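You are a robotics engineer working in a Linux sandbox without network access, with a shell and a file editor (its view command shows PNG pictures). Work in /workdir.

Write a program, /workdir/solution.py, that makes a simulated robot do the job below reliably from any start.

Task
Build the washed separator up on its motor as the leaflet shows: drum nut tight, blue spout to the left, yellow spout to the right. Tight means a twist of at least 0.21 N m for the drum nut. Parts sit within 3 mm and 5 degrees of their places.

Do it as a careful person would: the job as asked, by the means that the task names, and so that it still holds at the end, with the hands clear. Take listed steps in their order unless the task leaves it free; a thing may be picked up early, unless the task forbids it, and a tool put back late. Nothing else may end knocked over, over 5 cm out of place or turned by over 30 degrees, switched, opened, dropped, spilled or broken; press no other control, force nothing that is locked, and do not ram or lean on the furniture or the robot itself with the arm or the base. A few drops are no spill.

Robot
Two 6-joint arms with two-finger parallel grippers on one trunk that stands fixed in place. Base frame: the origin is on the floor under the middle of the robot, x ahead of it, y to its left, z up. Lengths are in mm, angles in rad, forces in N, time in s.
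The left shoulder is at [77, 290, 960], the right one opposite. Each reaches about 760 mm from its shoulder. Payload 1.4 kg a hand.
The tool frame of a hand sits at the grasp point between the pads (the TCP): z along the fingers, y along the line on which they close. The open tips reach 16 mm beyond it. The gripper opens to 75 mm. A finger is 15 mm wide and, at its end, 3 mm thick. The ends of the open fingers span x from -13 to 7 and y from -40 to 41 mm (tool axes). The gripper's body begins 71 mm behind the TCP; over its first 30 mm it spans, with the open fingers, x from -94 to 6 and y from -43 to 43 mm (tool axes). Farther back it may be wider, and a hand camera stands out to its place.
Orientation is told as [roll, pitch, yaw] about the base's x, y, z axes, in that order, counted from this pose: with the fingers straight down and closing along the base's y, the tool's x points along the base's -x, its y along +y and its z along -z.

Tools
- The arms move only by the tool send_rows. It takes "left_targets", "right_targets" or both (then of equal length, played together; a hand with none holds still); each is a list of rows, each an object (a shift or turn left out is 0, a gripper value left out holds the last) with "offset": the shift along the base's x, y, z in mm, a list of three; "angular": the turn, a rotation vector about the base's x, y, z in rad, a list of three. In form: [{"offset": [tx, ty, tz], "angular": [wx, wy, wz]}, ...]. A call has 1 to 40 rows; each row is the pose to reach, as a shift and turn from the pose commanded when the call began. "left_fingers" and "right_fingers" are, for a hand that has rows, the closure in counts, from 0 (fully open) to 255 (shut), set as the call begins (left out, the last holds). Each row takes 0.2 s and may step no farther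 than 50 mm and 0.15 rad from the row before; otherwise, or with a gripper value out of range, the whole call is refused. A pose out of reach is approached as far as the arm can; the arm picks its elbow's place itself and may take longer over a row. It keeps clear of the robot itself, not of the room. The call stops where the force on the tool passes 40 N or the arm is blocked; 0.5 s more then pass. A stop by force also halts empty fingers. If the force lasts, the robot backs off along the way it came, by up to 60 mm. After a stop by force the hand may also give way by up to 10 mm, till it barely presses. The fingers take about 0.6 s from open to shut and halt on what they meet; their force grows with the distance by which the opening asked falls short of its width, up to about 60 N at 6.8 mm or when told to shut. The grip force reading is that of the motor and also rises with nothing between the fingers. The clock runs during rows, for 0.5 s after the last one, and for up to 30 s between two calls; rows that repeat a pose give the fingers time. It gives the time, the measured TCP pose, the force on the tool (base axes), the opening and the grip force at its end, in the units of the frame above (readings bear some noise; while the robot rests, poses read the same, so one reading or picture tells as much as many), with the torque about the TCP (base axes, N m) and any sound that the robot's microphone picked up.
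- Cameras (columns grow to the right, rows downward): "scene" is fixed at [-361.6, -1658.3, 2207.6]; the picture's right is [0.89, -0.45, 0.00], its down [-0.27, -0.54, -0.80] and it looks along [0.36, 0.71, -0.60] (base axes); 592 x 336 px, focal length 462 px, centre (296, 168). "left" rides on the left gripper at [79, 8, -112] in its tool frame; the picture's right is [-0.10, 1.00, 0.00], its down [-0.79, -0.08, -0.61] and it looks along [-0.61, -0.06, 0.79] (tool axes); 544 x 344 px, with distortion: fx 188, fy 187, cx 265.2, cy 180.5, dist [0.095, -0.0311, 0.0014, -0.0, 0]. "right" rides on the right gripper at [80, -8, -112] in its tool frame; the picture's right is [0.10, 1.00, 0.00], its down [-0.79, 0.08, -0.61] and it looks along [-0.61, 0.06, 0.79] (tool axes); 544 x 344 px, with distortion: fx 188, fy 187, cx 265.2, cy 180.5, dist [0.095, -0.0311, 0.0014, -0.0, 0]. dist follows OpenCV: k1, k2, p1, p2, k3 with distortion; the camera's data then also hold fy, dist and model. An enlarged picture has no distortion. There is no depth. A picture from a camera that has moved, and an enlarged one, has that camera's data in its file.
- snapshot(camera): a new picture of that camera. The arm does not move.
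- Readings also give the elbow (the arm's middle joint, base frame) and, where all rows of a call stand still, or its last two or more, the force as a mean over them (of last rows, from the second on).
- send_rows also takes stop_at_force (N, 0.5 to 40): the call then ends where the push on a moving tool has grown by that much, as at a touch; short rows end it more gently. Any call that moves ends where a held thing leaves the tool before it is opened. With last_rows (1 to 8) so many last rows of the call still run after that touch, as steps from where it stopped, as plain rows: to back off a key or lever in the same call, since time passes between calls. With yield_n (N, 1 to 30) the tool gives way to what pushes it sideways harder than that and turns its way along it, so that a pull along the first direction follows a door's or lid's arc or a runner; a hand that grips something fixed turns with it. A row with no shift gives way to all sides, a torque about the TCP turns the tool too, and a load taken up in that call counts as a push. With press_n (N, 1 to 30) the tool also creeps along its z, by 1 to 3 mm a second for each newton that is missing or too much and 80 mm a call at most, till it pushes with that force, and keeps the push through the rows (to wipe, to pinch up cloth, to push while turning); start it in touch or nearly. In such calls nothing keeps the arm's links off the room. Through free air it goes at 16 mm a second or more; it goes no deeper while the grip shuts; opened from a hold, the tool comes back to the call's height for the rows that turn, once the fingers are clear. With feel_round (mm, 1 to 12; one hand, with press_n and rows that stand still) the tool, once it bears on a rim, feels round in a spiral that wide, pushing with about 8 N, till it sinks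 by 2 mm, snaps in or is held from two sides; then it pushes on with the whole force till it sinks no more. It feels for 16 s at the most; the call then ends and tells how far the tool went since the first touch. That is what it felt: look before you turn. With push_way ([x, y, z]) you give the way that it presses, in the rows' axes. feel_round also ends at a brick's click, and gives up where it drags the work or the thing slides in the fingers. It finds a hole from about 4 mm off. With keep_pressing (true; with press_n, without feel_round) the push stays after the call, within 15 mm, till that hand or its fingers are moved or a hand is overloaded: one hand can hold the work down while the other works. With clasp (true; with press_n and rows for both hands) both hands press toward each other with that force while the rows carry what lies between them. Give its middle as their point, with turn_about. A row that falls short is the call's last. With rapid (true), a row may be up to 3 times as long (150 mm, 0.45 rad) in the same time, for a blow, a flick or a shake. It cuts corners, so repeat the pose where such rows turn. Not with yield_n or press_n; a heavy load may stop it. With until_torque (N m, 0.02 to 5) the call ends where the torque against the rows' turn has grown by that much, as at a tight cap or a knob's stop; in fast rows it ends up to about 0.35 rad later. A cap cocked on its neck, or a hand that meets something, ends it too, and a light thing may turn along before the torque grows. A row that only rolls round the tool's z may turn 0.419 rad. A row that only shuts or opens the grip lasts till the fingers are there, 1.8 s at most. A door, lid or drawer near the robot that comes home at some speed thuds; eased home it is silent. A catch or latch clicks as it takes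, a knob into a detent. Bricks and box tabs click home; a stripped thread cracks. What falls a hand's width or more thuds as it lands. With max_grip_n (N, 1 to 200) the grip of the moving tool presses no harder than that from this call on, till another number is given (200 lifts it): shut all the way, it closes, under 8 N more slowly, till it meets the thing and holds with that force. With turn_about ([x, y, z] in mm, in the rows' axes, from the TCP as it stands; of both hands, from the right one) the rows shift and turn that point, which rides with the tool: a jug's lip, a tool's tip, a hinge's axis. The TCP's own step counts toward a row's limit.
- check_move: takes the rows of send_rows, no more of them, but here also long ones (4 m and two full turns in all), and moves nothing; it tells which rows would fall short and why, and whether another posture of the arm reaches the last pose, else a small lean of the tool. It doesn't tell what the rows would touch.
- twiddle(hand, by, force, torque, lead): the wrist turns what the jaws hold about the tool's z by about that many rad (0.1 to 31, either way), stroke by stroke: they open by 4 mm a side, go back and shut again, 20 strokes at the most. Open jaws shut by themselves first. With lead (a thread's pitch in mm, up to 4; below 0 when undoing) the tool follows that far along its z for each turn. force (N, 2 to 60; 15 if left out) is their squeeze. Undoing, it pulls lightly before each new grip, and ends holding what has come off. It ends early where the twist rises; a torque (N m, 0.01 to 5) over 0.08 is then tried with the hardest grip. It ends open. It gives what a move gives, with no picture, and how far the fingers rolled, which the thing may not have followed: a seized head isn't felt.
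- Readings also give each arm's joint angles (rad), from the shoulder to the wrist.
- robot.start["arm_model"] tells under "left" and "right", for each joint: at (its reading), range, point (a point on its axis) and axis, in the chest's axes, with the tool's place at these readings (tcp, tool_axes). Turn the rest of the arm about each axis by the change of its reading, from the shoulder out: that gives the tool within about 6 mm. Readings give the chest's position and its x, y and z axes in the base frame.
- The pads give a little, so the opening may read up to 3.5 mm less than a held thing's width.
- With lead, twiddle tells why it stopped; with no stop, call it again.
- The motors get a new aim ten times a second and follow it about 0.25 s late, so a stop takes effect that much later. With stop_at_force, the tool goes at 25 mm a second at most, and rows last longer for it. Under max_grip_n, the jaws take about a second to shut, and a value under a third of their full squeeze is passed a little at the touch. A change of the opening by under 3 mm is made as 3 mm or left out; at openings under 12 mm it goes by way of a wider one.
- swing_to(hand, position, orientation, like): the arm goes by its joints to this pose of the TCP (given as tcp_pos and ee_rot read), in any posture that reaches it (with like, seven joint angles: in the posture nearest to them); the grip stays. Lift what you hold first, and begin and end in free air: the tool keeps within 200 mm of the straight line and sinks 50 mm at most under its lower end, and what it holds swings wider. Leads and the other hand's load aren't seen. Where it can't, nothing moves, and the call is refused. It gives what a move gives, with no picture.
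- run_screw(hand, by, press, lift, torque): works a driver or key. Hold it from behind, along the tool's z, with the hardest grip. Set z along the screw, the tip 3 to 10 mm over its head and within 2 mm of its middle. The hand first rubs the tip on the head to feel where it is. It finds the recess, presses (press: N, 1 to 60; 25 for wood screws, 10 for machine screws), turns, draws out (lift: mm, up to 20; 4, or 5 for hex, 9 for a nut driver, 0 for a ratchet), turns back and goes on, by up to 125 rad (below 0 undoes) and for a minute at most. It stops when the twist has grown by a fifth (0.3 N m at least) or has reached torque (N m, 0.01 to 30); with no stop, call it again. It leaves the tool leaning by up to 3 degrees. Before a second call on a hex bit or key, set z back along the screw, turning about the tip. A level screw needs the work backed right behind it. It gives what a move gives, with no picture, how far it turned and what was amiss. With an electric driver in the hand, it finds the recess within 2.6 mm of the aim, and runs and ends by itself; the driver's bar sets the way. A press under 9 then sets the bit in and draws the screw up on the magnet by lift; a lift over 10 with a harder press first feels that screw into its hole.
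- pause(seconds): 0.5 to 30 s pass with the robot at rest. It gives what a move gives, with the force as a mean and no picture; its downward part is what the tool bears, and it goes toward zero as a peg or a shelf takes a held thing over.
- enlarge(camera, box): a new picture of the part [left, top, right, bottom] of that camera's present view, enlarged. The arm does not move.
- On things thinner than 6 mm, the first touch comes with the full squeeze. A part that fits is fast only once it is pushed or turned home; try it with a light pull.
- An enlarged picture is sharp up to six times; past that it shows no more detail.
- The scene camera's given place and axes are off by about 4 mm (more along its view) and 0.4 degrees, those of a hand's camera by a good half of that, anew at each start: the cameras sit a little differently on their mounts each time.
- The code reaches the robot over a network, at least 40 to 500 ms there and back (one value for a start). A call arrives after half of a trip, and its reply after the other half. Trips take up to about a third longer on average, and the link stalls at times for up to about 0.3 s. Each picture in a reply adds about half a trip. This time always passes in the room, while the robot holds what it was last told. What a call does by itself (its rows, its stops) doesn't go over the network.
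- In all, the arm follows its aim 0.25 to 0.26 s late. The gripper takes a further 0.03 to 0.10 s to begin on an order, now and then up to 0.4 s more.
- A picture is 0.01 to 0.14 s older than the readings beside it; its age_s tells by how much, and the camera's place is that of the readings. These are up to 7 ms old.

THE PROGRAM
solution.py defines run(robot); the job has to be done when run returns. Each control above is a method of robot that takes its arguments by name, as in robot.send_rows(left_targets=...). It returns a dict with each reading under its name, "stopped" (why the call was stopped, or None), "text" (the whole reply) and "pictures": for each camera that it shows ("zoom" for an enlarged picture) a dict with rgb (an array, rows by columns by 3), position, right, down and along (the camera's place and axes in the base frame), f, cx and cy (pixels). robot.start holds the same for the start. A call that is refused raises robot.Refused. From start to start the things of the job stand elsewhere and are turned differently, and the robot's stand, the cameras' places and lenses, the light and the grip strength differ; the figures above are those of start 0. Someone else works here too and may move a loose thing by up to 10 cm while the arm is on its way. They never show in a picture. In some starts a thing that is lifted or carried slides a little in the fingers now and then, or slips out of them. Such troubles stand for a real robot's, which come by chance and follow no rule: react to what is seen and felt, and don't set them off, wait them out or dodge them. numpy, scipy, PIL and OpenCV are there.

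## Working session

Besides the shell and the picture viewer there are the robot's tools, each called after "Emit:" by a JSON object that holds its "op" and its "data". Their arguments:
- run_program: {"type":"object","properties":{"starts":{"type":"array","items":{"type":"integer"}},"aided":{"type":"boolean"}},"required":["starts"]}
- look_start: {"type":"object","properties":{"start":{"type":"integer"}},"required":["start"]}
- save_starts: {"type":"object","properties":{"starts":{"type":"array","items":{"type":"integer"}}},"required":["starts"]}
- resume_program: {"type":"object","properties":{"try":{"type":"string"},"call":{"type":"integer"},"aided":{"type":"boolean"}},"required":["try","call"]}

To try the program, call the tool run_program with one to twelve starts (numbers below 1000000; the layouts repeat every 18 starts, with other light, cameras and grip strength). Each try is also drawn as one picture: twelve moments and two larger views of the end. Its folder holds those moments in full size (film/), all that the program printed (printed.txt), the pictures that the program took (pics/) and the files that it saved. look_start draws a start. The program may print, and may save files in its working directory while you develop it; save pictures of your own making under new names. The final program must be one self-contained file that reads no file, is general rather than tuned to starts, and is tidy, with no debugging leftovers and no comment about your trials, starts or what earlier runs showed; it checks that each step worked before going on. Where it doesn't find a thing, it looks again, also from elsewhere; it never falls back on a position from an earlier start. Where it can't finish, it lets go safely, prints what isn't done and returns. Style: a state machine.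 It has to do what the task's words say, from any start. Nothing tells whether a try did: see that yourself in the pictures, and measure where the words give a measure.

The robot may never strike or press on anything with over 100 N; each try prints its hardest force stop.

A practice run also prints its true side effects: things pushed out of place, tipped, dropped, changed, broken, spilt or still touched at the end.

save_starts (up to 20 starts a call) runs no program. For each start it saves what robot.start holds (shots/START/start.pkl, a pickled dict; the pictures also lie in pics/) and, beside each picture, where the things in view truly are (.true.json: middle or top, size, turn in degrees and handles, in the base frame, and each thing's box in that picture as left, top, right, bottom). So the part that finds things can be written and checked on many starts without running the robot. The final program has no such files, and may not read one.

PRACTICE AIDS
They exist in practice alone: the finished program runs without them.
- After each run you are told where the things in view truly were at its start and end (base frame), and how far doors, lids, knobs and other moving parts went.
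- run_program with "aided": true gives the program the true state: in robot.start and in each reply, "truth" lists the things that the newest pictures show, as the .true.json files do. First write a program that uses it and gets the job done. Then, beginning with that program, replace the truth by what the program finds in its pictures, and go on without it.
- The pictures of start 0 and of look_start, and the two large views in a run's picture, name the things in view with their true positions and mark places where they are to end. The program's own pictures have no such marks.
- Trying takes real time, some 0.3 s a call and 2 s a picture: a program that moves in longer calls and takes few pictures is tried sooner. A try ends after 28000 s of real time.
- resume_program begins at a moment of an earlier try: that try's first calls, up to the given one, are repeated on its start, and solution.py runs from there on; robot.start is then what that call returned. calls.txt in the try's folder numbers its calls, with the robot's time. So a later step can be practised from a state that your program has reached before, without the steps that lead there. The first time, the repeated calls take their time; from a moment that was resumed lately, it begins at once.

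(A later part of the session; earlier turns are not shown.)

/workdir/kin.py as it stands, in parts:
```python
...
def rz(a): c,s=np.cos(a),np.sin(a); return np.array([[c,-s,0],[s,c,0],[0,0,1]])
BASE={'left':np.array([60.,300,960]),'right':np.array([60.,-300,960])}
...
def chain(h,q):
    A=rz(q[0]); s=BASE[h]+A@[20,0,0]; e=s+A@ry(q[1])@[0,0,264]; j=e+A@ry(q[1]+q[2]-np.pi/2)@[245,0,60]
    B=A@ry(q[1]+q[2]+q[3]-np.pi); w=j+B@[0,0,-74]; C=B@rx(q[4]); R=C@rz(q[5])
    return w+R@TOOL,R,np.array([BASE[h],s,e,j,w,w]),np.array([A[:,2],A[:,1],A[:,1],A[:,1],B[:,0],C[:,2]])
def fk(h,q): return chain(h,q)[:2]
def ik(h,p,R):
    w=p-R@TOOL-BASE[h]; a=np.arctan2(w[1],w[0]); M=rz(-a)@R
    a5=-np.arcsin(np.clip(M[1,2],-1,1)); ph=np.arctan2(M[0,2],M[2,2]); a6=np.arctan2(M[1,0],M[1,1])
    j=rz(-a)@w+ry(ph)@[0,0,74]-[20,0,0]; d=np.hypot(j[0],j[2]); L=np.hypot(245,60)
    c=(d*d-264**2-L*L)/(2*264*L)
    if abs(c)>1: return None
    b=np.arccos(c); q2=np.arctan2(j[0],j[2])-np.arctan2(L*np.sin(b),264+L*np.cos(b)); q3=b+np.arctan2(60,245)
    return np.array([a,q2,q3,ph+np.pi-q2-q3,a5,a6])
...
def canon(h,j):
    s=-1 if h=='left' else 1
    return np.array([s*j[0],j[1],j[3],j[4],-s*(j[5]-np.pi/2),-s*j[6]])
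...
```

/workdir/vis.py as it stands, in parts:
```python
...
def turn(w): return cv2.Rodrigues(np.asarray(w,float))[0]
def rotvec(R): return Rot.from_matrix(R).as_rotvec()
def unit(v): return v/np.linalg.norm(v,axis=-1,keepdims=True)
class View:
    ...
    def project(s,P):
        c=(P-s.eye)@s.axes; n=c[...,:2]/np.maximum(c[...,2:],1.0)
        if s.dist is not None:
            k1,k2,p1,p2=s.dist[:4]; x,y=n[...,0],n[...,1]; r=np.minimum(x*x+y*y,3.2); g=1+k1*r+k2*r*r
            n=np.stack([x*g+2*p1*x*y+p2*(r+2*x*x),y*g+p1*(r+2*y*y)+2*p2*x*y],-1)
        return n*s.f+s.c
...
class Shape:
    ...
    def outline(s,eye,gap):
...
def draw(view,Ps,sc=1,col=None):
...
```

View /workdir/v/cal7.png

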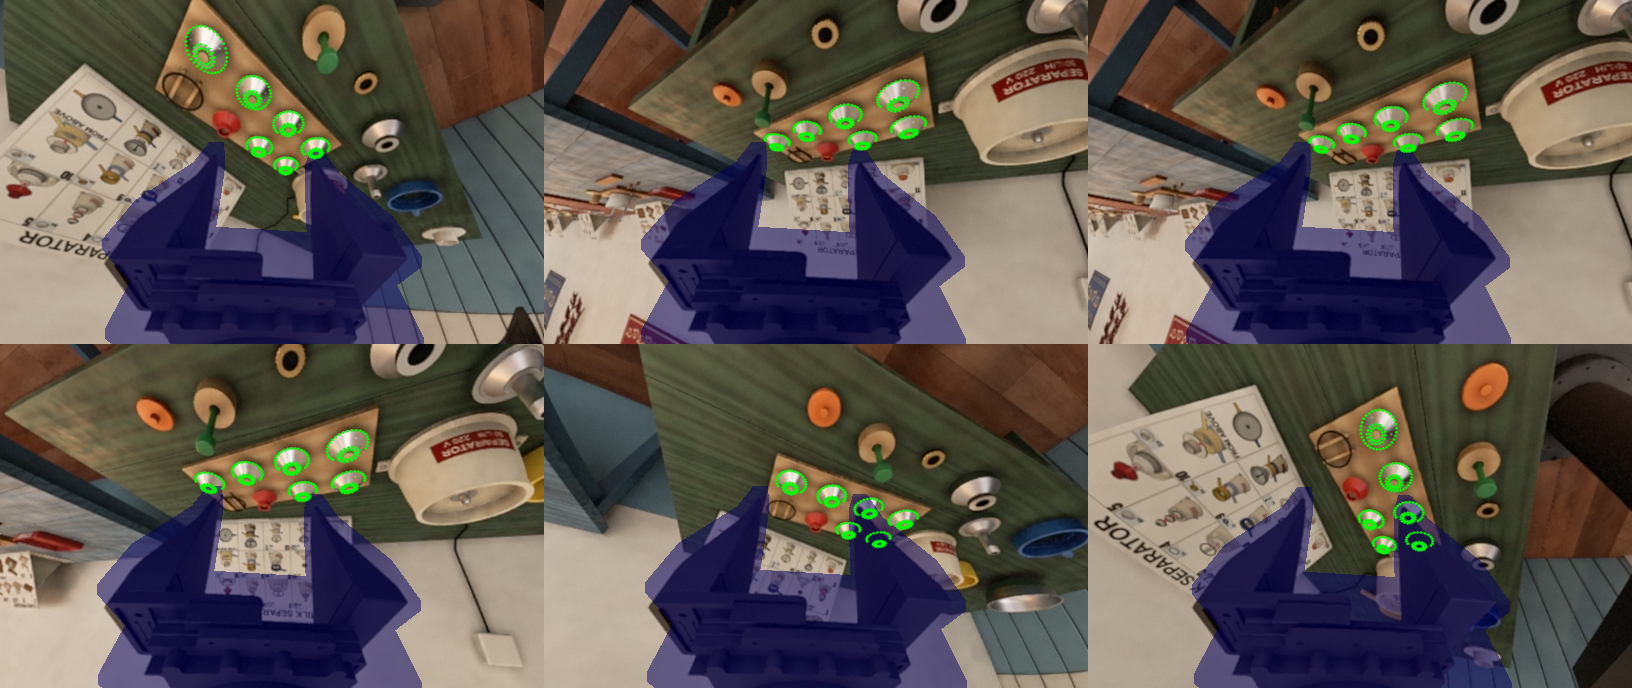

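```bash
cd /workdir; cat > cal2.py <<'E'
from geom import *
def torque(h,q):
    p,R,pt,ax=chain(h,q)
    com=[(1.24,1,(pt[1]+pt[2])/2),(0.85,2,(pt[2]+pt[3])/2+0),(0.46,3,pt[3]+(pt[4]-pt[3])*.6+ax[4]*30),(0.35,4,pt[4]+ax[5]*0),(0.8,5,pt[4]+R@[-8,0,-70])]
    t=np.zeros(6)
    for m,k,c in com:
        for j in range(k+1): t[j]+=np.cross(c-pt[j],[0,0,-9.81e-3*m])@ax[j]
    return t
def run(s,h,use,verbose=False):
    D=[o for o in pickle.load(open(f'v/cal{s}.pkl','rb')) if o['h']==h]
    Mp=np.mean([o['R'].T@(o['e0']-o['p']) for o in D],0);MR=Rot.from_matrix([o['R'].T@o['A0'] for o in D]).mean().as_matrix()
    prev=None;last=np.zeros(6)
    for o in D:
        R=o['A0']@MR.T;o['q']=ik(h,o['e0']-R@Mp,R);o['t']=torque(h,o['q'])
        if prev is not None: last=np.clip(last+(o['q']-prev)/.005,-1,1)
        o['d']=last;prev=o['q']
    D=[o for o in D if o['good']>0.5*o['n'] and o['good']>90]
    for o in D: o['L']=np.linalg.cholesky(o['H']+1e-9*np.eye(6)).T
    def res(x,raw=False):
        out=[]
        for o in D:
            dq=x[:6]+use[0]*x[6:12]*o['t']+use[1]*x[12:18]*o['d']+use[2]*x[24:30]*np.tanh(o['t']/.05)
            p,R=fk(h,o['q']+np.radians(dq));e=p+R@(Mp+x[18:21]);A=R@MR@turn(np.radians(x[21:24]))
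            d=np.r_[rotvec(o['A'].T@A)*100,e-o['e']]
            out.append(np.r_[np.degrees(rotvec(A@o['A'].T)),(e+A[:,2]*300)-(o['e']+o['A'][:,2]*300)] if raw else o['L']@d)
        if raw: return np.array(out)
        return np.r_[np.ravel(out),x[:18]/3,x[18:21]/1.0,x[21:24]/.15,x[24:]/2]
    f=least_squares(res,np.zeros(30),loss='soft_l1',f_scale=2)
    r=res(f.x,True)
    print(s,h,use,len(D),'cost',round(f.cost),'med',np.median(abs(r),0));print('     off',f.x[:6],'c',f.x[7:12]*use[0],'b',f.x[12:18]*use[1],'g',f.x[25:30]*use[2],'m',f.x[18:24])
    if verbose:
        for o,x in zip(D,r): print(o['kind'][0],x,np.degrees(o['q']).round(0),o['t'],o['d'])
if __name__=='__main__':
  for s in(7,8,5,35):
    for h in('right','left'):
        for use in([(0,0,0),(1,0,0),(1,1,0),(1,1,1)] if s==7 else [(1,1,1)]): run(s,h,use)
E
python3 cal2.py
```

```text
7 right (0, 0, 0) 58 cost 1514 med [0.51 0.81 0.13 3.94 1.22 2.17]
     off [ 0.87 -0.76  0.78 -3.46 -1.47 -2.97] c [ 0. -0. -0.  0.  0.] b [-0. -0.  0. -0. -0. -0.] g [0. 0. 0. 0. 0.] m [-7.92  0.31  0.93  0.25 -0.06 -0.07]
7 right (1, 0, 0) 58 cost 702 med [0.16 0.34 0.1  1.28 1.22 1.61]
     off [ 1.25 -4.63  3.13 -5.54 -2.01 -3.2 ] c [ 0.32  0.14 -0.18  2.94 -4.2 ] b [-0.  0.  0.  0. -0. -0.] g [0. 0. 0. 0. 0.] m [-6.04 -0.33  4.17  0.04  0.02  0.04]
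7 right (1, 1, 0) 58 cost 662 med [0.2  0.32 0.14 1.47 1.35 1.63]
     off [ 1.24 -4.65  4.45 -5.64 -1.99 -3.19] c [ 0.34 -0.12  0.18  2.31 -0.97] b [ 0.01 -0.02 -0.02  0.01 -0.07  0.16] g [0. 0. 0. 0. 0.] m [-5.85 -0.72  4.61  0.08  0.06  0.09]
7 right (1, 1, 1) 58 cost 635 med [0.21 0.31 0.12 1.46 1.26 1.72]
     off [ 1.23 -3.3   2.69 -5.52 -2.01 -3.21] c [ 0.34 -0.02 -0.19  1.75  0.02] b [-0.   -0.02 -0.01  0.02 -0.06  0.14] g [-1.36  1.13  0.13  0.17  0.15] m [-6.38 -0.49  3.84 -0.03  0.09  0.11]
7 left (0, 0, 0) 71 cost 545 med [0.18 0.18 0.29 1.3  0.87 0.95]
     off [ 0.53  0.85 -0.73  3.49  1.63  2.66] c [0. 0. 0. 0. 0.] b [ 0.  0. -0. -0.  0. -0.] g [0. 0. 0. 0. 0.] m [2.02 1.7  3.01 0.26 0.16 0.02]
7 left (1, 0, 0) 71 cost 514 med [0.2  0.15 0.3  1.12 0.95 0.79]
     off [ 0.51  1.6  -4.99  4.66  1.67  2.72] c [-0.03  0.56 -0.37  0.53  3.37] b [-0.  0.  0. -0.  0.  0.] g [0. 0. 0. 0. 0.] m [ 1.13  2.24  0.46  0.12  0.08 -0.04]
7 left (1, 1, 0) 71 cost 301 med [0.2  0.15 0.31 0.78 0.81 0.9 ]
     off [ 0.43  1.68 -2.62  4.35  1.73  2.77] c [-0.04  0.12  0.28  0.83  4.49] b [-0.15 -0.02 -0.01 -0.04 -0.02 -0.01] g [0. 0. 0. 0. 0.] m [ 1.13  2.42  0.79  0.09  0.04 -0.08]
7 left (1, 1, 1) 71 cost 297 med [0.21 0.14 0.3  0.78 0.85 0.94]
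     off [ 0.42  1.22 -1.77  2.86  1.75  2.79] c [-0.04  0.11  0.27  1.13 -0.02] b [-0.15 -0.02 -0.01 -0.04 -0.02 -0.  ] g [ 0.54 -0.77  1.45 -0.06  0.37] m [ 1.06  2.55  1.18  0.07  0.03 -0.09]
8 right (1, 1, 1) 68 cost 623 med [0.3  0.29 0.11 0.55 1.01 0.76]
     off [ 0.53  2.64 -2.94  3.9  -1.53  1.73] c [-0.22  0.19  0.84  0.56  0.  ] b [-0.18 -0.   -0.    0.   -0.09 -0.11] g [ 1.11 -1.23  0.04 -0.21  0.33] m [ 2.8  -1.69 -3.45 -0.27 -0.11 -0.  ]
8 left (1, 1, 1) 45 cost 166 med [0.21 0.3  0.22 1.42 0.85 0.55]
     off [-0.8  -2.52  3.11 -2.59  0.34  2.05] c [ 0.17 -0.4   0.66  1.01 -0.06] b [-0.13 -0.   -0.    0.   -0.04 -0.05] g [-1.07  1.29 -1.22  0.17 -0.54] m [-3.16 -3.37  0.68 -0.25  0.13  0.27]
5 right (1, 1, 1) 60 cost 133 med [0.24 0.19 0.1  0.59 0.63 0.67]
     off [ 0.19 -1.33  1.29 -2.84  0.58 -0.24] c [ 0.13 -0.04 -0.04  0.29  0.04] b [-0.08 -0.02  0.    0.   -0.07  0.05] g [-0.58  0.57  0.13  0.08  0.23] m [-0.27  2.95  0.83 -0.16 -0.15 -0.28]
5 left (1, 1, 1) 62 cost 362 med [0.14 0.66 0.19 1.44 0.59 0.8 ]
     off [-0.58 -1.85  0.14 -3.01 -0.81 -1.12] c [ 0.14  0.28 -0.44 -0.03 -0.01] b [-0.12  0.03  0.01  0.01 -0.02  0.02] g [-0.8   0.06  0.32  0.28 -0.18] m [-3.42 -3.13 -0.54  0.14  0.2   0.41]
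35 right (1, 1, 1) 65 cost 390 med [0.3  0.3  0.13 0.83 0.66 0.41]
     off [-0.33  1.58 -3.53  1.31 -0.28 -0.82] c [-0.06  0.69 -0.62 -1.66  0.16] b [-0.16 -0.   -0.   -0.01 -0.02 -0.07] g [ 0.69 -1.44  0.12  0.18  1.64] m [ 2.13 -0.33  1.88 -0.43 -0.14 -0.07]
35 left (1, 1, 1) 59 cost 127 med [0.24 0.43 0.17 1.11 0.59 1.17]
     off [ 0.11 -0.63  0.43 -0.91 -0.41  0.08] c [ 0.07 -0.03  0.42  0.82  0.05] b [-0.13  0.    0.   -0.01 -0.03 -0.01] g [-0.28  0.19  0.07  0.07  0.06] m [ 0.65 -3.94 -0.47 -0.02  0.04  0.15]
```

```bash
cd /workdir; cat > cal3.py <<'E'
from cal2 import *
def load(s,h):
    D=[o for o in pickle.load(open(f'v/cal{s}.pkl','rb')) if o['h']==h]
    Mp=np.mean([o['R'].T@(o['e0']-o['p']) for o in D],0);MR=Rot.from_matrix([o['R'].T@o['A0'] for o in D]).mean().as_matrix()
    prev=None;last=np.zeros(6)
    for o in D:
        R=o['A0']@MR.T;o['q']=ik(h,o['e0']-R@Mp,R);o['t']=torque(h,o['q'])
        if prev is not None: last=np.clip(last+(o['q']-prev)/.003,-1,1)
        o['d']=last;prev=o['q']
    D=[o for o in D if o['good']>0.5*o['n'] and o['good']>90]
    for o in D: o['L']=np.linalg.cholesky(o['H']+1e-9*np.eye(6)).T*(1 if o['kind']=='cal' else .4)
    return D,Mp,MR
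def fit(s,h,feats,show=False):
    D,Mp,MR=load(s,h)
    x=None
    # linearised about offsets
    off=np.zeros(6)
    for it in range(3):
        A_,b_,G=[],[],[]
        for o in D:
            q=o['q']+off;p,R,pt,ax=chain(h,q);e=p+R@Mp;A=R@MR
            col=lambda w,v:np.r_[A.T@w*100,v]
            Jq=np.array([col(a,np.cross(a,e-c)) for a,c in zip(ax,pt)]).T*np.pi/180
            C=[Jq*3,np.array([col(np.zeros(3),R[:,k]) for k in range(3)]).T*1.2,np.array([col(A[:,k],np.zeros(3)) for k in range(3)]).T*.003,Jq[:,:1]*o['d'][0]*.3]
            if 'c' in feats: C.append(Jq*o['t']*[.2,.2,.3,1,1,1])
            if 'g' in feats: C.append(Jq*np.tanh(o['t']/.03)*.3)
            if 'b' in feats: C.append(Jq*o['d']*.2)
            if 'k' in feats: C.append(Jq*(o['q']-[0,.5,1.3,.8,0,0])*2)
            if 'q' in feats: C.append(Jq*(o['q']-[0,.5,1.3,.8,0,0])**2*1)
            if 'h' in feats: C+= [Jq*np.sin(2*o['q'])*.5,Jq*np.cos(2*o['q'])*.5]
            if 'B' in feats: C+= [np.array([col(a,np.cross(a,e-pt[0])) for a in np.eye(3)[:2]]).T*.01,np.array([col(0*a,a) for a in np.eye(3)]).T*3]
            if 'l' in feats: C.append(np.array([col(np.zeros(3),unit(pt[k+1]-pt[k])) for k in(1,2,3)]+[col(np.zeros(3),ax[1])]).T*2)
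            if 'a' in feats: C.append(np.array([col(a,np.cross(a,e-c)) for k in range(1,6) for a,c in [(unit(np.cross(ax[k],ax[k-1] if k not in(2,3) else ax[0])),pt[k])]]).T*.01)
            C=np.hstack(C);d=-np.r_[rotvec(o['A'].T@A)*100,e-o['e']]+Jq@np.degrees(off)
            A_.append(o['L']@C);b_.append(o['L']@d);G.append((C,d,A))
        A_=np.vstack(A_);b_=np.concatenate(b_);w=np.ones(len(b_))
        for k in range(5):
            x=np.linalg.solve(A_.T@(A_*w[:,None])+np.eye(A_.shape[1]),A_.T@(w*b_));r=b_-A_@x;w=1/np.sqrt(1+(r/2)**2)
        off=np.radians(x[:6]*3)
    cost=(4*(np.sqrt(1+(r/2)**2)-1)).sum()+x@x/2
    if show: print(s,h,round(cost),'off',x[:6]*3,'m',x[6:9]*1.2,'b',round(x[12]*.3,2),x[13:])
    return round(cost)
if __name__=='__main__':
  for f in ['','c','g','b','k','B','l','a','ck','kq','kh','cB','cl','ckB','ckqB','ckqBla','ckqBlagb']:
    print(f.ljust(10),[fit(s,h,f) for s in(7,8,5,35) for h in('right','left')])
E
python3 cal3.py
```

```text
           [1172, 260, 1011, 339, 341, 663, 406, 142]
c          [578, 219, 495, 151, 127, 324, 310, 97]
g          [1003, 257, 858, 285, 305, 558, 345, 131]
b          [1028, 252, 946, 295, 258, 583, 381, 121]
k          [249, 192, 278, 102, 99, 216, 197, 100]
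B          [119, 122, 145, 88, 91, 118, 111, 79]
l          [555, 206, 532, 149, 135, 272, 315, 122]
a          [1149, 242, 908, 311, 317, 622, 373, 135]
ck         [247, 183, 236, 89, 95, 205, 182, 94]
kq         [234, 179, 264, 89, 97, 203, 168, 92]
kh         [225, 154, 251, 86, 91, 188, 155, 89]
cB         [101, 103, 95, 61, 72, 99, 85, 53]
cl         [514, 185, 458, 122, 111, 244, 285, 96]
ckB        [94, 101, 91, 47, 65, 95, 83, 51]
ckqB       [81, 96, 79, 46, 60, 90, 70, 47]
ckqBla     [76, 92, 73, 41, 58, 84, 62, 44]
ckqBlagb   [66, 82, 53, 39, 41, 62, 43, 36]
```

```bash
cd /workdir; python3 - <<'E'
from cal3 import *
for s in(7,8,5,35):
  for h in('right','left'): fit(s,h,'cB',True)
print(torque('left',[0,.9,1.2,.6,0,0]),torque('left',[0,.3,1.5,1.3,0.3,0]))
for s in(7,8,5,35):
  for h in('right','left'): fit(s,h,'cBgb',True)
# tracking error of the servo: read - commanded
for s in(7,8,5,35):
  for h in('right','left'):
    D=[o for o in pickle.load(open(f'v/cal{s}.pkl','rb')) if o['h']==h and o['kind']=='cal']
    e=np.array([np.r_[o['p']-o['cmd'][0],np.degrees(rotvec(o['R']@o['cmd'][1].T))] for o in D]);print(s,h,e.mean(0),e.std(0))
E
```

```text
7 right 101 off [ 0.55 -0.61 -1.3  -4.36 -1.62 -2.57] m [-0.33 -0.67 -0.83] b -0.1 [ 0.    0.25  0.86 -0.08  0.75  0.41 -0.48  0.27 -6.16 -0.09  0.01]
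7 left 103 off [-0.47  0.74  0.07  3.4   1.75  3.47] m [-1.45  0.29 -0.22] b -0.13 [ 0.    0.06 -0.22  0.58  1.39  0.12 -0.54 -0.49  3.45  1.15  0.49]
8 right 95 off [ 0.44  0.97 -0.47  3.11 -1.47  1.65] m [-0.42 -0.15  1.21] b -0.12 [ 0.    0.01  0.18  0.75  1.73  0.01 -0.28 -2.05  4.34  1.15 -0.94]
8 left 61 off [-0.11 -0.83  1.2  -3.73  0.31  1.6 ] m [ 0.62 -1.68  1.37] b -0.11 [ 0.    0.38 -0.5   0.57  1.44  0.12  0.   -0.97 -4.65  0.43  0.21]
5 right 72 off [-0.06 -0.16  0.53 -2.68  0.6  -0.04] m [1.33 1.25 0.32] b -0.11 [ 0.    0.29 -0.1   0.28  1.05  0.37 -0.47 -1.01 -2.83  0.09 -0.23]
5 left 99 off [ 0.17 -0.1   0.39 -3.19 -0.95 -1.66] m [-1.72 -1.28 -0.28] b -0.12 [ 0.    0.23 -0.1   0.21  0.99  0.    0.81 -1.45 -4.32  0.13  0.31]
35 right 85 off [ 0.15  0.47  0.51  0.87 -0.18 -1.34] m [ 1.47  0.93 -0.76] b -0.13 [ 0.    0.16 -0.2   0.68  1.3  -0.01 -0.28 -1.59  2.35 -0.41 -0.57]
35 left 53 off [ 0.36 -0.54  1.27 -1.2  -0.51  0.03] m [ 0.06 -2.29 -0.32] b -0.1 [ 0.    0.31 -0.37  0.45  1.22  0.04  0.81 -1.25 -1.13 -0.76  0.14]
[ 0.   11.82  5.57  0.74  0.    0.  ] [ 0.    7.53  5.17  0.14 -0.16  0.02]
7 right 86 off [ 0.52 -0.66 -0.92 -4.39 -1.6  -2.56] m [-0.57 -0.6  -1.09] b -0.08 [ 0.    0.27  0.61 -0.01  0.23  0.05  0.   -0.02 -0.03  0.11  0.17  0.49 -0.17 -0.06  0.04  0.04 -0.2  -0.09 -0.54  0.34 -6.13  0.01  0.14]
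7 left 91 off [-0.48  0.69  0.04  3.47  1.76  3.48] m [-1.56  0.56 -0.36] b -0.1 [ 0.    0.12 -0.26  0.66  1.09  0.    0.    0.02  0.    0.12  0.12  0.09 -0.21 -0.12  0.   -0.03 -0.16 -0.13 -0.62 -0.67  3.51  1.09  0.23]
8 right 66 off [ 0.4   0.91 -0.44  2.8  -1.5   1.69] m [-0.66 -0.48  0.22] b -0.09 [ 0.    0.09  0.32  0.65  1.29  0.02  0.    0.03 -0.01  0.36  0.22  0.21 -0.21 -0.11 -0.05 -0.07 -0.15 -0.33 -0.22 -2.14  4.3   1.37 -0.25]
8 left 57 off [-0.15 -0.73  0.94 -3.59  0.33  1.63] m [ 0.41 -1.59  1.18] b -0.08 [ 0.    0.35 -0.41  0.52  0.98  0.02  0.   -0.02  0.03 -0.12  0.16  0.17 -0.18 -0.06 -0.09 -0.08 -0.11  0.02 -0.   -0.97 -4.58  0.48  0.18]
5 right 48 off [-0.06  0.06  0.49 -2.8   0.59 -0.05] m [ 1.23  1.28 -0.12] b -0.09 [ 0.    0.26 -0.08  0.21  0.29  0.04  0.    0.    0.02  0.32  0.19  0.33 -0.19  0.02  0.   -0.02 -0.24 -0.07 -0.42 -1.18 -2.94  0.08  0.01]
5 left 77 off [ 0.12 -0.26  0.37 -3.11 -0.91 -1.62] m [-1.78 -1.42 -0.23] b -0.09 [ 0.    0.23 -0.14  0.17  0.07  0.02  0.   -0.01  0.01  0.34  0.35  0.23 -0.2  -0.02 -0.01 -0.04 -0.08 -0.12  0.82 -1.3  -4.16  0.13 -0.  ]
35 right 54 off [ 0.1   0.6   0.77  0.41 -0.16 -1.31] m [ 1.62  1.12 -1.53] b -0.1 [ 0.    0.18 -0.14  0.52  0.62 -0.    0.    0.02  0.03  0.36  0.28 -0.05 -0.23 -0.07  0.05  0.01 -0.22 -0.19 -0.21 -1.84  2.17 -0.31  0.25]
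35 left 43 off [ 0.29 -0.36  0.87 -1.1  -0.48  0.1 ] m [ 0.39 -2.3  -0.38] b -0.08 [ 0.    0.28 -0.24  0.39  0.95 -0.    0.   -0.01  0.03 -0.04  0.03 -0.05 -0.19 -0.07 -0.03 -0.05 -0.23 -0.11  0.74 -1.32 -1.21 -0.5   0.06]
7 right [-0.28  0.04  0.07  0.    0.06 -0.01] [1.24 1.1  1.27 0.31 0.29 0.26]
7 left [-0.17 -0.15 -0.39 -0.08 -0.    0.05] [1.11 1.11 1.56 0.31 0.31 0.25]
8 right [-0.26 -0.28  0.04 -0.01  0.08 -0.02] [1.04 0.98 1.45 0.26 0.3  0.27]
8 left [-0.3   0.14  0.1  -0.04 -0.06  0.07] [1.65 1.58 2.14 0.25 0.31 0.21]
5 right [ 0.24 -0.09 -0.39 -0.08  0.02 -0.08] [1.23 1.11 1.17 0.28 0.24 0.25]
5 left [-0.13  0.08 -0.38  0.04  0.11 -0.  ] [1.14 1.22 1.37 0.31 0.27 0.25]
35 right [-0.04  0.22 -0.26 -0.1   0.1  -0.01] [0.97 1.25 1.58 0.28 0.32 0.31]
35 left [ 0.22 -0.08 -0.2   0.06 -0.06  0.03] [1.05 1.57 1.76 0.26 0.29 0.18]
```

```bash
cd /workdir; cat > m2.py <<'E'
from geom import *
import json
MOT=Shape([(0,0),(72,0),(58,110),(51.9,110),(51.9,90),(0,90)],[(58,110),(51.9,110),(13.6,91.3),(74,5)])
ims=[];M={}
for s in range(18):
    d=pickle.load(open(f'shots/{s}/start.pkl','rb'));T={}
    for cam in ['scene','left','right']:
        for t in json.load(open(f'shots/{s}/pics/000_{cam}.true.json'))['things']: T[(t['name'],tuple(t['centre']))]=t
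    T=list(T.values());c=np.mean([t['centre'] for t in T if t['name'] in('cone disc','dividing disc','rubber ring')],axis=0)
    v=View(d['pictures']['scene']);best=None
    gx=cv2.Sobel(v.img,cv2.CV_32F,1,0)/4; gy=cv2.Sobel(v.img,cv2.CV_32F,0,1)/4; m=v.img.mean(2)+30
    a,b,cc=(gx*gx).sum(2),(gx*gy).sum(2),(gy*gy).sum(2); g=np.sqrt(a+cc)/m; w=g/(g+.25)/(a+cc+1e-3);F=np.dstack([(a-cc)*w,2*b*w])
    p0=np.array([c[0],c[1]+290,730]);P,Tn,I=MOT.outline(v.eye-p0,8)
    for dx in np.arange(-90,90,3):
      for dy in np.arange(-70,90,3):
        p=p0+[dx,dy,0];uv=v.project(P+p);t=unit(v.project(P+p+.1*Tn)-uv);an=2*np.arctan2(t[:,0],-t[:,1]);uv=uv.astype(np.float32)
        S=cv2.remap(F,uv[None,:,0],uv[None,:,1],cv2.INTER_LINEAR)[0];sc=(S[:,0]*np.cos(an)+S[:,1]*np.sin(an)).mean()
        if best is None or sc>best[0]:best=(sc,p)
    p=best[1];M[s]=(p,T)
    rr=lambda x,h:round(np.hypot(*(np.array(x)[:2]-BASE[h][:2])))
    o={}
    for t in T:
        x=np.array(t['centre'],float)
        if 'spout' in t['name']: x=x-39*rz(np.radians(t['yaw']))[:,0]
        o.setdefault(t['name'],[]).append(x)
    print(s,round(best[0],2),p[:2].round(),'L/R',rr(p,'left'),rr(p,'right'),'|',' '.join(f"{k}{rr(o[n][0],'left')}/{rr(o[n][0],'right')}" for k,n in(('base','drum base'),('cov','drum cover'),('blu','skim milk spout'),('yel','cream spout'),('cha','float chamber'),('bowl','milk bowl'),('flo','float'),('plug','milk plug'),('ring','rubber ring'))),'discs',max(rr(x,'right') for x in o['cone disc']))
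    im=draw(v,[P+p],2);u,w=(v.project(p+[0,0,60])*2).astype(int);im=cv2.copyMakeBorder(im,200,200,200,200,0);ims.append(im[w+100:w+300,u+70:u+330])
pickle.dump(M,open('v/layouts.pkl','wb'))
cv2.imwrite('v/a.png',np.vstack([np.hstack(ims[i:i+6]) for i in(0,6,12)]))
E
python3 m2.py
```

```text
0 0.26 [647. 143.] L/R 608 735 | base337/508 cov428/392 blu362/699 yel647/824 cha388/910 bowl619/1031 flo764/358 plug625/347 ring860/551 discs 577
1 0.53 [542. 102.] L/R 521 627 | base375/553 cov417/429 blu288/672 yel623/802 cha456/957 bowl567/922 flo480/310 plug638/297 ring785/495 discs 585
2 0.61 [536. 104.] L/R 515 624 | base360/541 cov528/328 blu354/690 yel592/799 cha486/947 bowl616/945 flo786/353 plug643/266 ring813/511 discs 582
3 0.55 [545. 109.] L/R 521 634 | base400/583 cov416/463 blu363/690 yel591/842 cha384/883 bowl656/1008 flo718/279 plug616/292 ring838/532 discs 534
4 0.63 [ 541. -202.] L/R 695 491 | base594/354 cov672/300 blu427/461 yel581/567 cha394/731 bowl594/763 flo1022/474 plug806/367 ring1050/613 discs 562
5 0.33 [435. 193.] L/R 390 619 | base277/605 cov278/394 blu262/713 yel491/840 cha388/927 bowl594/1042 flo383/420 plug579/294 ring690/469 discs 587
6 0.61 [549. 107.] L/R 526 636 | base346/553 cov383/445 blu292/644 yel483/748 cha388/903 bowl653/1028 flo553/361 plug612/317 ring825/537 discs 592
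7 0.57 [544.  89.] L/R 528 621 | base399/543 cov414/417 blu313/653 yel543/784 cha441/968 bowl536/934 flo672/278 plug590/299 ring790/505 discs 552
8 0.5 [538. 144.] L/R 503 652 | base328/570 cov381/476 blu331/699 yel561/806 cha442/923 bowl613/978 flo669/259 plug572/314 ring774/497 discs 573
9 0.5 [ 548. -104.] L/R 633 525 | base609/328 cov484/360 blu454/505 yel619/684 cha288/675 bowl580/829 flo969/445 plug799/321 ring981/595 discs 539
10 0.5 [510. 149.] L/R 474 636 | base405/748 cov369/424 blu277/665 yel574/847 cha385/900 bowl592/995 flo429/325 plug600/273 ring729/468 discs 585
11 0.6 [549. 103.] L/R 527 634 | base380/559 cov448/459 blu340/679 yel531/794 cha469/924 bowl649/1033 flo735/341 plug636/258 ring838/560 discs 593
12 0.6 [545. 107.] L/R 522 633 | base410/588 cov339/481 blu317/647 yel695/888 cha353/835 bowl636/1007 flo822/408 plug640/281 ring818/552 discs 585
13 0.59 [534.  96.] L/R 516 617 | base335/525 cov394/439 blu326/655 yel519/781 cha439/917 bowl672/1041 flo603/330 plug670/294 ring799/518 discs 582
14 0.2 [541. 153.] L/R 503 661 | base344/524 cov419/381 blu315/691 yel551/869 cha407/897 bowl605/1038 flo534/332 plug621/323 ring773/502 discs 586
15 0.59 [538.  93.] L/R 521 619 | base415/560 cov438/454 blu333/655 yel480/736 cha455/905 bowl680/1066 flo469/357 plug650/342 ring846/566 discs 580
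16 0.4 [617. 230.] L/R 561 768 | base330/575 cov379/504 blu328/695 yel574/815 cha501/1017 bowl689/1087 flo496/360 plug574/322 ring768/511 discs 594
17 0.3 [605. 178.] L/R 558 725 | base279/547 cov406/426 blu297/687 yel601/873 cha375/904 bowl640/1042 flo725/324 plug581/308 ring747/511 discs 589
```

View /workdir/v/a.png

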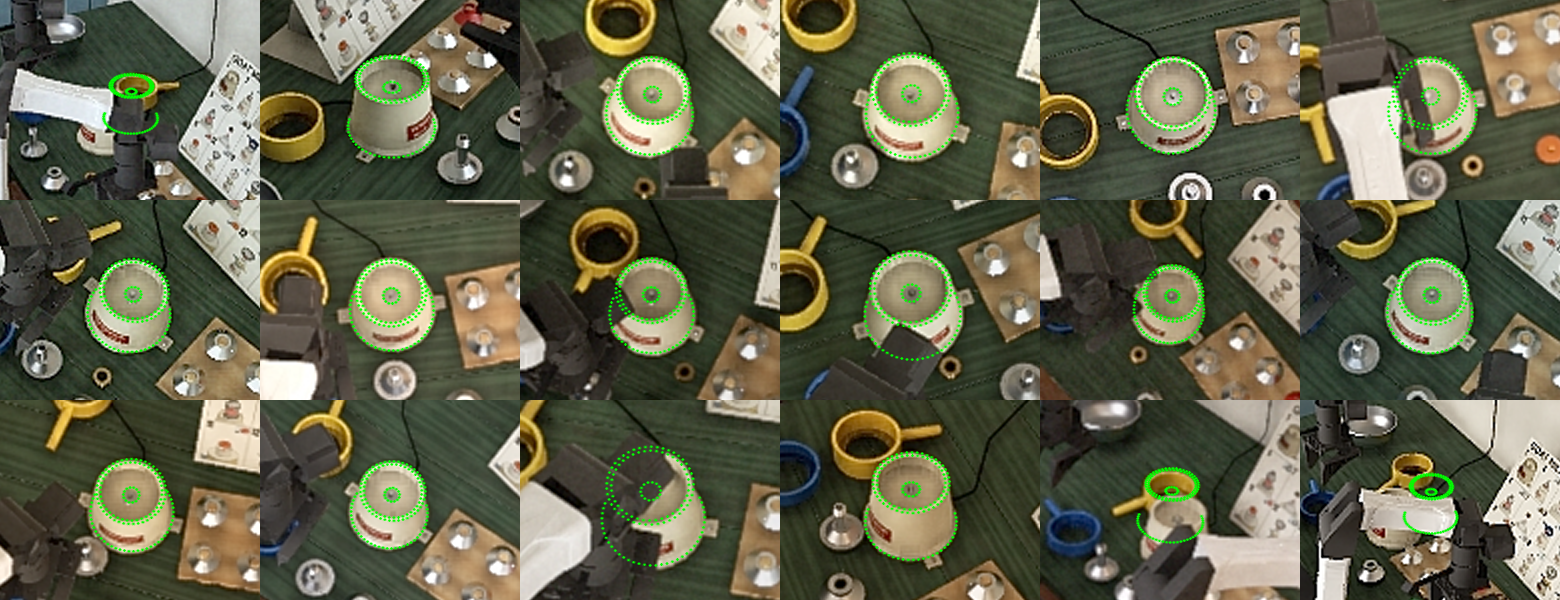

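```bash
mkdir -p /workdir/src; cd /workdir; cat > src/a_geo.py <<'E'
import cv2
import numpy as np
from scipy.spatial.transform import Rotation

# Lengths are in mm and angles in rad. A hand's attitude is the identity with the fingers straight
# down and the camera on the robot's side; "hand axes" are the base axes carried along with it.
HANDS = ('left', 'right')
UP = np.array([0., 0., 1.])
FLAT = np.array([1., 1., 0.])
LEVEL = np.eye(3)
DEG = np.pi / 180


class Trouble(Exception):
    """A step did not work."""


def norm(v):
    return np.linalg.norm(v, axis=-1)


def unit(v):
    return v / (norm(v)[..., None] + 1e-12)


def wrap(angle):
    return (angle + np.pi) % (2 * np.pi) - np.pi


def bearing(v):
    return np.arctan2(v[..., 1], v[..., 0])


def about(axis, angle):
    """Rotation matrices about the x, y or z axis (0, 1, 2)."""
    angle = np.asarray(angle, float)
    i, j = (axis + 1) % 3, (axis + 2) % 3
    m = np.zeros(angle.shape + (3, 3))
    m[..., axis, axis] = 1
    m[..., i, i] = m[..., j, j] = np.cos(angle)
    m[..., j, i] = np.sin(angle)
    m[..., i, j] = -m[..., j, i]
    return m


def turn(vector):
    vector = np.asarray(vector, float)
    return Rotation.from_rotvec(vector.reshape(-1, 3)).as_matrix().reshape(vector.shape + (3,))


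def turn_vector(matrix):
    return Rotation.from_matrix(matrix).as_rotvec()


def swing(a, b):
    """The shortest rotation from direction a to direction b."""
    axis = np.cross(a, b)
    return turn(unit(axis) * np.arctan2(norm(axis), np.dot(a, b)))


def apply(matrix, v):
    return (matrix @ np.asarray(v, float)[..., None])[..., 0]


def inverse(matrix):
    return np.swapaxes(matrix, -1, -2)


def attitude(yaw, pitch):
    """Fingers leaning by pitch from straight down toward the bearing yaw, jaws level."""
    return about(2, yaw) @ about(1, -np.asarray(pitch, float))


def lean(rot):
    return np.arccos(np.clip(rot[2, 2], -1, 1))


# ---------------------------------------------------------------- the arms' kinematics

UPPER_ARM = np.array([0., 0., 264.])
FOREARM = np.array([245., 0., 60.])
SHOULDER = np.array([20., 0., 0.])
WRIST = np.array([0., 0., -74.])
TOOL = np.array([-44., 0., -166.3])
JOINT_LOW = np.array([-2.0, -1.0, 0.55, -1.53, -1.53, -2.05])
JOINT_HIGH = np.array([2.0, 2.05, 2.9, 1.53, 1.53, 2.05])
LINK_MASS = (1.24, 0.85, 0.46, 0.35, 0.8)


def chain(q):
    """TCP, attitude, joint points and joint axes, from the foot of the arm."""
    q = np.moveaxis(q, -1, 0)
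    plane = about(2, q[0])
    shoulder = apply(plane, SHOULDER)
    elbow = shoulder + apply(plane @ about(1, q[1]), UPPER_ARM)
    cuff = elbow + apply(plane @ about(1, q[1] + q[2] - np.pi / 2), FOREARM)
    pitched = plane @ about(1, q[1] + q[2] + q[3] - np.pi)
    wrist = cuff + apply(pitched, WRIST)
    rot = pitched @ about(0, q[4]) @ about(2, q[5])
    side = plane[..., 1]
    return (wrist + apply(rot, TOOL), rot, [0 * shoulder, shoulder, elbow, cuff, wrist, wrist],
            [plane[..., 2], side, side, side, pitched[..., 0], rot[..., 2]])


def joints_for(pos, rot):
    """The elbow-up joint angles for a pose; a pose out of reach gives a stretched elbow."""
    wrist = pos - apply(rot, TOOL)
    yaw = bearing(wrist)
    back = about(2, -yaw)
    m = back @ rot
    pitch = np.arctan2(m[..., 0, 2], m[..., 2, 2])
    cuff = apply(back, wrist) - apply(about(1, pitch), WRIST) - SHOULDER
    a, b = norm(UPPER_ARM), norm(FOREARM)
    bend = np.arccos(np.clip((norm(cuff) ** 2 - a * a - b * b) / (2 * a * b), -1, 1))
    lift = np.arctan2(cuff[..., 0], cuff[..., 2]) - np.arctan2(b * np.sin(bend), a + b * np.cos(bend))
    elbow = bend + np.arctan2(FOREARM[2], FOREARM[0])
    return np.stack([yaw, lift, elbow, pitch + np.pi - lift - elbow,
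                     -np.arcsin(np.clip(m[..., 1, 2], -1, 1)),
                     np.arctan2(m[..., 1, 0], m[..., 1, 1])], -1)


def joint_room(q):
    return np.minimum(q - JOINT_LOW, JOINT_HIGH - q).min(-1)


def gravity_torques(q):
    _, rot, p, axes = chain(q)
    centres = [(p[1] + p[2]) / 2, (p[2] + p[3]) / 2, 0.4 * p[3] + 0.6 * p[4] + 30 * axes[4], p[4],
               p[4] + apply(rot, [-8, 0, -70])]
    torques = np.zeros(q.shape)
    for j in range(1, 6):
        arm = sum(m * (c - p[j]) for m, c in zip(LINK_MASS[j - 1:], centres[j - 1:]))
        torques[..., j] = 9.81e-3 * (arm[..., 0] * axes[j][..., 1] - arm[..., 1] * axes[j][..., 0])
    return torques


# How a real arm departs from its readings. Each error has a usual value and a spread.
ZERO, GIVE, FOOT_TILT, FOOT_SHIFT, CAMERA_SHIFT, CAMERA_TURN = (
    slice(0, 6), slice(6, 12), slice(12, 15), slice(15, 18), slice(18, 21), slice(21, 24))
USUAL = np.r_[np.zeros(6), np.array([0, .04, 0, .45, .7, 0]) * DEG, np.zeros(12)]
SPREAD = np.r_[np.array([.6, 1, 1.2, 3.5, 1.5, 2.5, 0, .03, .08, .3, .4, 0, .5, .9, 0]) * DEG,
               12, 3, 2.5, 1.4, 1.4, 1.4, np.full(3, .2 * DEG)]
PLAY_BY_MOTION = np.array([.1, 0, 0, 0, .03, .03]) * DEG
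PLAY_BY_WEIGHT = np.array([0, 0, 0, .06, .06, .06]) * DEG


def joint_errors(errors, torques, slack):
    return (errors[..., ZERO] + errors[..., GIVE] * torques
            + PLAY_BY_WEIGHT * np.tanh(torques / 0.03) - PLAY_BY_MOTION * slack)


def true_pose(errors, q, torques, slack):
    """Where the hand really is, from the nominal foot, at the read joint angles q."""
    pos, rot, _, _ = chain(q + joint_errors(errors, torques, slack))
    tilt = turn(errors[..., FOOT_TILT])
    return apply(tilt, pos) + errors[..., FOOT_SHIFT], tilt @ rot
E
cat > t1.py <<'E'
exec(open('src/a_geo.py').read())
import pickle
from scipy.optimize import least_squares
np.set_printoptions(precision=2,suppress=True,linewidth=200)
import cal3,kin
out={}
for s in(7,8,5,35):
  for h in('right','left'):
    D,Mp,MR=cal3.load(s,h);q=np.array([o['q'] for o in D]);t=gravity_torques(q);d=np.array([o['d'] for o in D])
    L=np.array([o['L'] for o in D]);E=np.array([o['e'] for o in D]);A=np.array([o['A'] for o in D])
    def res(x):
        e=USUAL+SPREAD*x;p,R=true_pose(e,q,t,d);c=kin.BASE[h]+p+apply(R,Mp+e[CAMERA_SHIFT]);B=R@MR@turn(e[CAMERA_TURN])
        return np.r_[apply(L,np.c_[turn_vector(inverse(A)@B)*100,c-E]).ravel(),x]
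    f=least_squares(res,np.zeros(24),loss='soft_l1',f_scale=2);e=USUAL+SPREAD*f.x;out[s,h]=e
    o=[]
    for P,pt in(([340,0,-160],0),([400,0,-200],0),([480,0,-100],.5),([300,0,30],0)):
        qq=joints_for(np.array(P,float),attitude(0,pt));o.append(true_pose(e,qq,gravity_torques(qq),0)[0]-P)
    print(s,h,round(f.cost),*o,(f.x**2).sum().round(1))
pickle.dump(out,open('v/errs.pkl','wb'))
E
python3 t1.py
```

```text
7 right 75 [ 0.19 -0.09 -0.86] [-0.19  0.21 -1.43] [-2.27  1.4   7.36] [-0.51  0.53 -0.72] 15.7
7 left 108 [-2.99  1.28  2.78] [-3.32  0.61  2.21] [-3.89  0.16 -5.91] [-2.43  2.22  3.16] 10.8
8 right 74 [1.74 0.44 1.77] [1.79 0.82 1.78] [-0.52  1.64 -5.32] [0.99 0.57 1.54] 12.5
8 left 51 [0.17 0.58 1.29] [0.2  0.39 1.08] [-2.38  0.52  8.88] [-1.13  1.09  1.4 ] 7.5
5 right 49 [ 0.11  0.98 -1.46] [-0.    0.75 -1.93] [-1.08  0.94  3.13] [ 0.53  1.64 -1.43] 5.6
5 left 89 [-0.04  1.19  1.99] [0.15 1.69 2.04] [-1.84  1.28  8.92] [-1.29 -0.22  1.9 ] 9.5
35 right 78 [ 1.45  0.08 -0.06] [ 1.48  0.17 -0.32] [ 0.32  0.49 -3.09] [ 2.31  0.25 -0.28] 6.0
35 left 51 [-1.21 -0.22  1.4 ] [-0.98  0.28  1.36] [-2.35  0.14  3.25] [-1.36 -1.39  1.11] 8.2
```

```bash
cd /workdir; cat > t2.py <<'E'
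exec(open('src/a_geo.py').read())
import pickle,kin
np.set_printoptions(precision=1,suppress=True,linewidth=200)
for s in(7,8,5,35):
  for h in('right','left'):
    D=[o for o in pickle.load(open(f'v/cal{s}.pkl','rb')) if o['h']==h]
    q=np.array([kin.canon(h,o['j']) for o in D]);c=np.array([joints_for(o['cmd'][0]-kin.BASE[h],o['cmd'][1]) for o in D])
    dc=np.diff(c,axis=0);e=(c-q)[1:]*1e3;sm=np.array([o['kind']=='small' for o in D[1:]]);dq=np.diff(q,axis=0)*1e3
    f=lambda m:np.array([np.median((e*np.sign(dq))[m[:,j],j]) if m[:,j].any() else np.nan for j in range(6)])
    print(s,h,'big',f((~sm)[:,None]&(abs(dq)>30)),'sd',(e*np.sign(dq))[~sm].std(0),'small',f(sm[:,None]&(abs(dq)>2.5)),'max',np.percentile(abs(e),95,axis=0),'mean',e.mean(0))
    if s==8 and h=='right':
        for k in range(7,28): print(D[k+1]['kind'][0],dc[k]*1e3,dq[k],e[k])
E
python3 t2.py
```

```text
7 right big [3.1 4.5 4.3 3.1 4.3 4.7] sd [1.6 4.8 5.9 5.  2.4 3.4] small [2.9 3.8 4.7 4.5 nan 3.6] max [ 5.4 10.6 12.5  9.   7.5  9.9] mean [-1.   0.5 -1.6  0.   0.4  2. ]
7 left big [2.5 7.  6.4 4.3 4.3 4.8] sd [2.4 4.3 9.7 8.  3.3 2.9] small [1.7 7.2 5.1 3.5 4.  4.8] max [ 5.1 13.5 25.4 17.3  7.8  8.6] mean [ 0.   2.9 -5.3  3.8  0.4 -0.5]
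8 right big [1.6 4.9 5.7 4.6 5.1 3.7] sd [2.7 5.3 6.6 5.6 3.7 3.9] small [2.6 3.8 3.7 3.9 6.6 2.3] max [ 4.3 11.5 13.6 10.3  8.6  8.8] mean [-0.4  1.6 -1.5  0.2  1.8  0.7]
c [-326.4 -242.   377.3 -668.   413.2  780.2] [-323. -234.  368. -663.  403.  770.] [-2.1 -0.3  1.5  1.8  6.3  2.5]
s [ 8.6  5.7 -6.   1.2 -4.  -7.6] [ 5.  2.  0.  0.  0. -5.] [ 1.4  3.3 -4.5  3.   2.3 -0.2]
s [ 8.5  5.8 -6.1  1.2 -3.9 -7.6] [ 9.  4. -3.  0. -2. -7.] [ 0.9  5.1 -7.6  4.2  0.4 -0.7]
s [-8.5 -5.8  6.1 -1.2  3.9  7.6] [-5.  0.  0.  0.  2.  3.] [-2.6 -0.7 -1.5  3.   2.3  3.8]
s [-8.6 -5.7  6.  -1.2  4.   7.6] [-7. -6.  3.  0.  0.  7.] [-4.1 -0.3  1.5  1.8  6.3  4.5]
s [-8.6 -5.6  5.9 -1.1  4.   7.7] [-9. -5.  5.  0.  3.  5.] [-3.8 -0.9  2.4  0.7  7.2  7.2]
s [  0.    6.6  18.  -24.6   0.    0. ] [  0.   0.  19. -18.   0.   2.] [-3.8  5.6  1.4 -5.8  7.2  5.2]
s [  0.    7.1  17.5 -24.7   0.    0. ] [  0.   5.  20. -29.   0.   0.] [-3.8  7.8 -1.1 -1.5  7.2  5.2]
s [  0.   -7.1 -17.5  24.7   0.    0. ] [ -2.   0. -11.  19.   0.   0.] [-1.8  0.6 -7.6  4.2  7.2  5.2]
s [  0.   -6.6 -18.   24.6   0.    0. ] [  0.  -1. -17.  22.   0.   0.] [-1.8 -4.9 -8.6  6.7  7.2  5.2]
c [ 202.3  239.1 -498.9  792.2  -63.8   -9.5] [ 199.  230. -505.  802.  -50.   -5.] [ 1.6  4.2 -2.6 -3.1 -6.6  0.7]
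c [-829.6 -319.9  466.3 -423.4  355.8 1222.8] [-824. -316.  459. -430.  343. 1220.] [-4.   0.3  4.8  3.5  6.2  3.6]
c [  831.    469.5  -730.2   443.1  -271.1 -1132.6] [  826.   463.  -726.   451.  -260. -1126.] [ 1.   6.8  0.5 -4.4 -4.9 -3.1]
c [-349.4  -72.   337.7 -172.5  -38.1    2.8] [-351.  -68.  344. -177.  -40.    3.] [ 2.6  2.8 -5.7  0.2 -3.  -3.2]
c [ 304.7 -149.1  156.1 -196.4 -262.6 -447.4] [ 302. -149.  159. -202. -255. -446.] [  5.3   2.7  -8.6   5.8 -10.6  -4.6]
c [-368.7 -118.   179.3   20.6  350.1  657.6] [-363. -113.  173.   21.  334.  649.] [-0.3 -2.3 -2.3  5.3  5.6  3.9]
c [-276.   -77.4  -58.7   12.7  104.9  687.8] [-274.  -77.  -49.    8.  101.  688.] [ -2.4  -2.8 -12.   10.1   9.5   3.7]
c [ -23.3  317.1 -536.4  271.8   89.5 -133.3] [ -24.  298. -527.  271.   94. -123.] [ -1.6  16.4 -21.3  10.8   5.   -6.6]
c [-333.3   10.3   86.9  -61.3   57.  1218. ] [-332.   20.   61.  -47.   56. 1208.] [-2.9  6.6  4.5 -3.5  6.   3.4]
s [ 7.8 -4.6  6.1 -3.3 -0.7 -7.9] [ 5.  0.  7. -4.  0. -3.] [-0.1  2.1  3.7 -2.8  5.2 -1.6]
s [ 7.8 -4.5  6.  -3.2 -0.7 -8. ] [ 5.  0.  7. -3.  0. -6.] [ 2.7 -2.4  2.6 -3.   4.5 -3.6]
8 left big [2.  5.3 3.9 2.7 3.9 4.8] sd [ 2.9  6.7 10.5  6.8  2.2  3.9] small [3.4 7.9 5.5 4.6 3.1 2.1] max [ 7.2 13.5 17.7 13.1  6.   9.7] mean [ 0.3  4.1 -5.2  3.4 -0.5 -1.9]
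5 right big [2.6 4.7 4.8 2.9 4.7 4.2] sd [1.9 4.8 5.1 3.8 3.4 4.2] small [3.3 3.5 5.8 5.8 4.1 4.5] max [ 5.4 10.3 11.   7.9  9.   8.5] mean [-1.2 -0.5 -1.5  2.7  2.8  2.6]
5 left big [3.2 8.1 6.5 5.5 4.9 3.9] sd [1.5 5.1 8.3 5.8 3.6 2.8] small [3.7 8.5 6.8 5.3 4.6 4.2] max [ 5.4 13.  15.7 10.3  7.7  8.2] mean [-1.2  0.6 -2.7  0.9 -0.6  1.1]
35 right big [4.7 6.5 4.1 4.2 6.  4.8] sd [3.5 4.1 6.8 5.3 3.7 5.4] small [2.6 5.7 5.7 4.7 5.6 3.3] max [ 8.5 11.4 14.2  9.8  9.4 11.2] mean [-1.2 -0.5 -0.7  0.7  1.3  2.1]
35 left big [2.1 6.5 3.8 2.2 5.7 4.2] sd [3.7 5.1 7.5 6.1 2.9 4.1] small [2.9 4.6 3.5 2.5 nan 4.4] max [ 8.1 12.9 14.4 11.2  8.6 10.3] mean [ 0.5  1.3 -2.3  1.7  0.2 -0.6]
```

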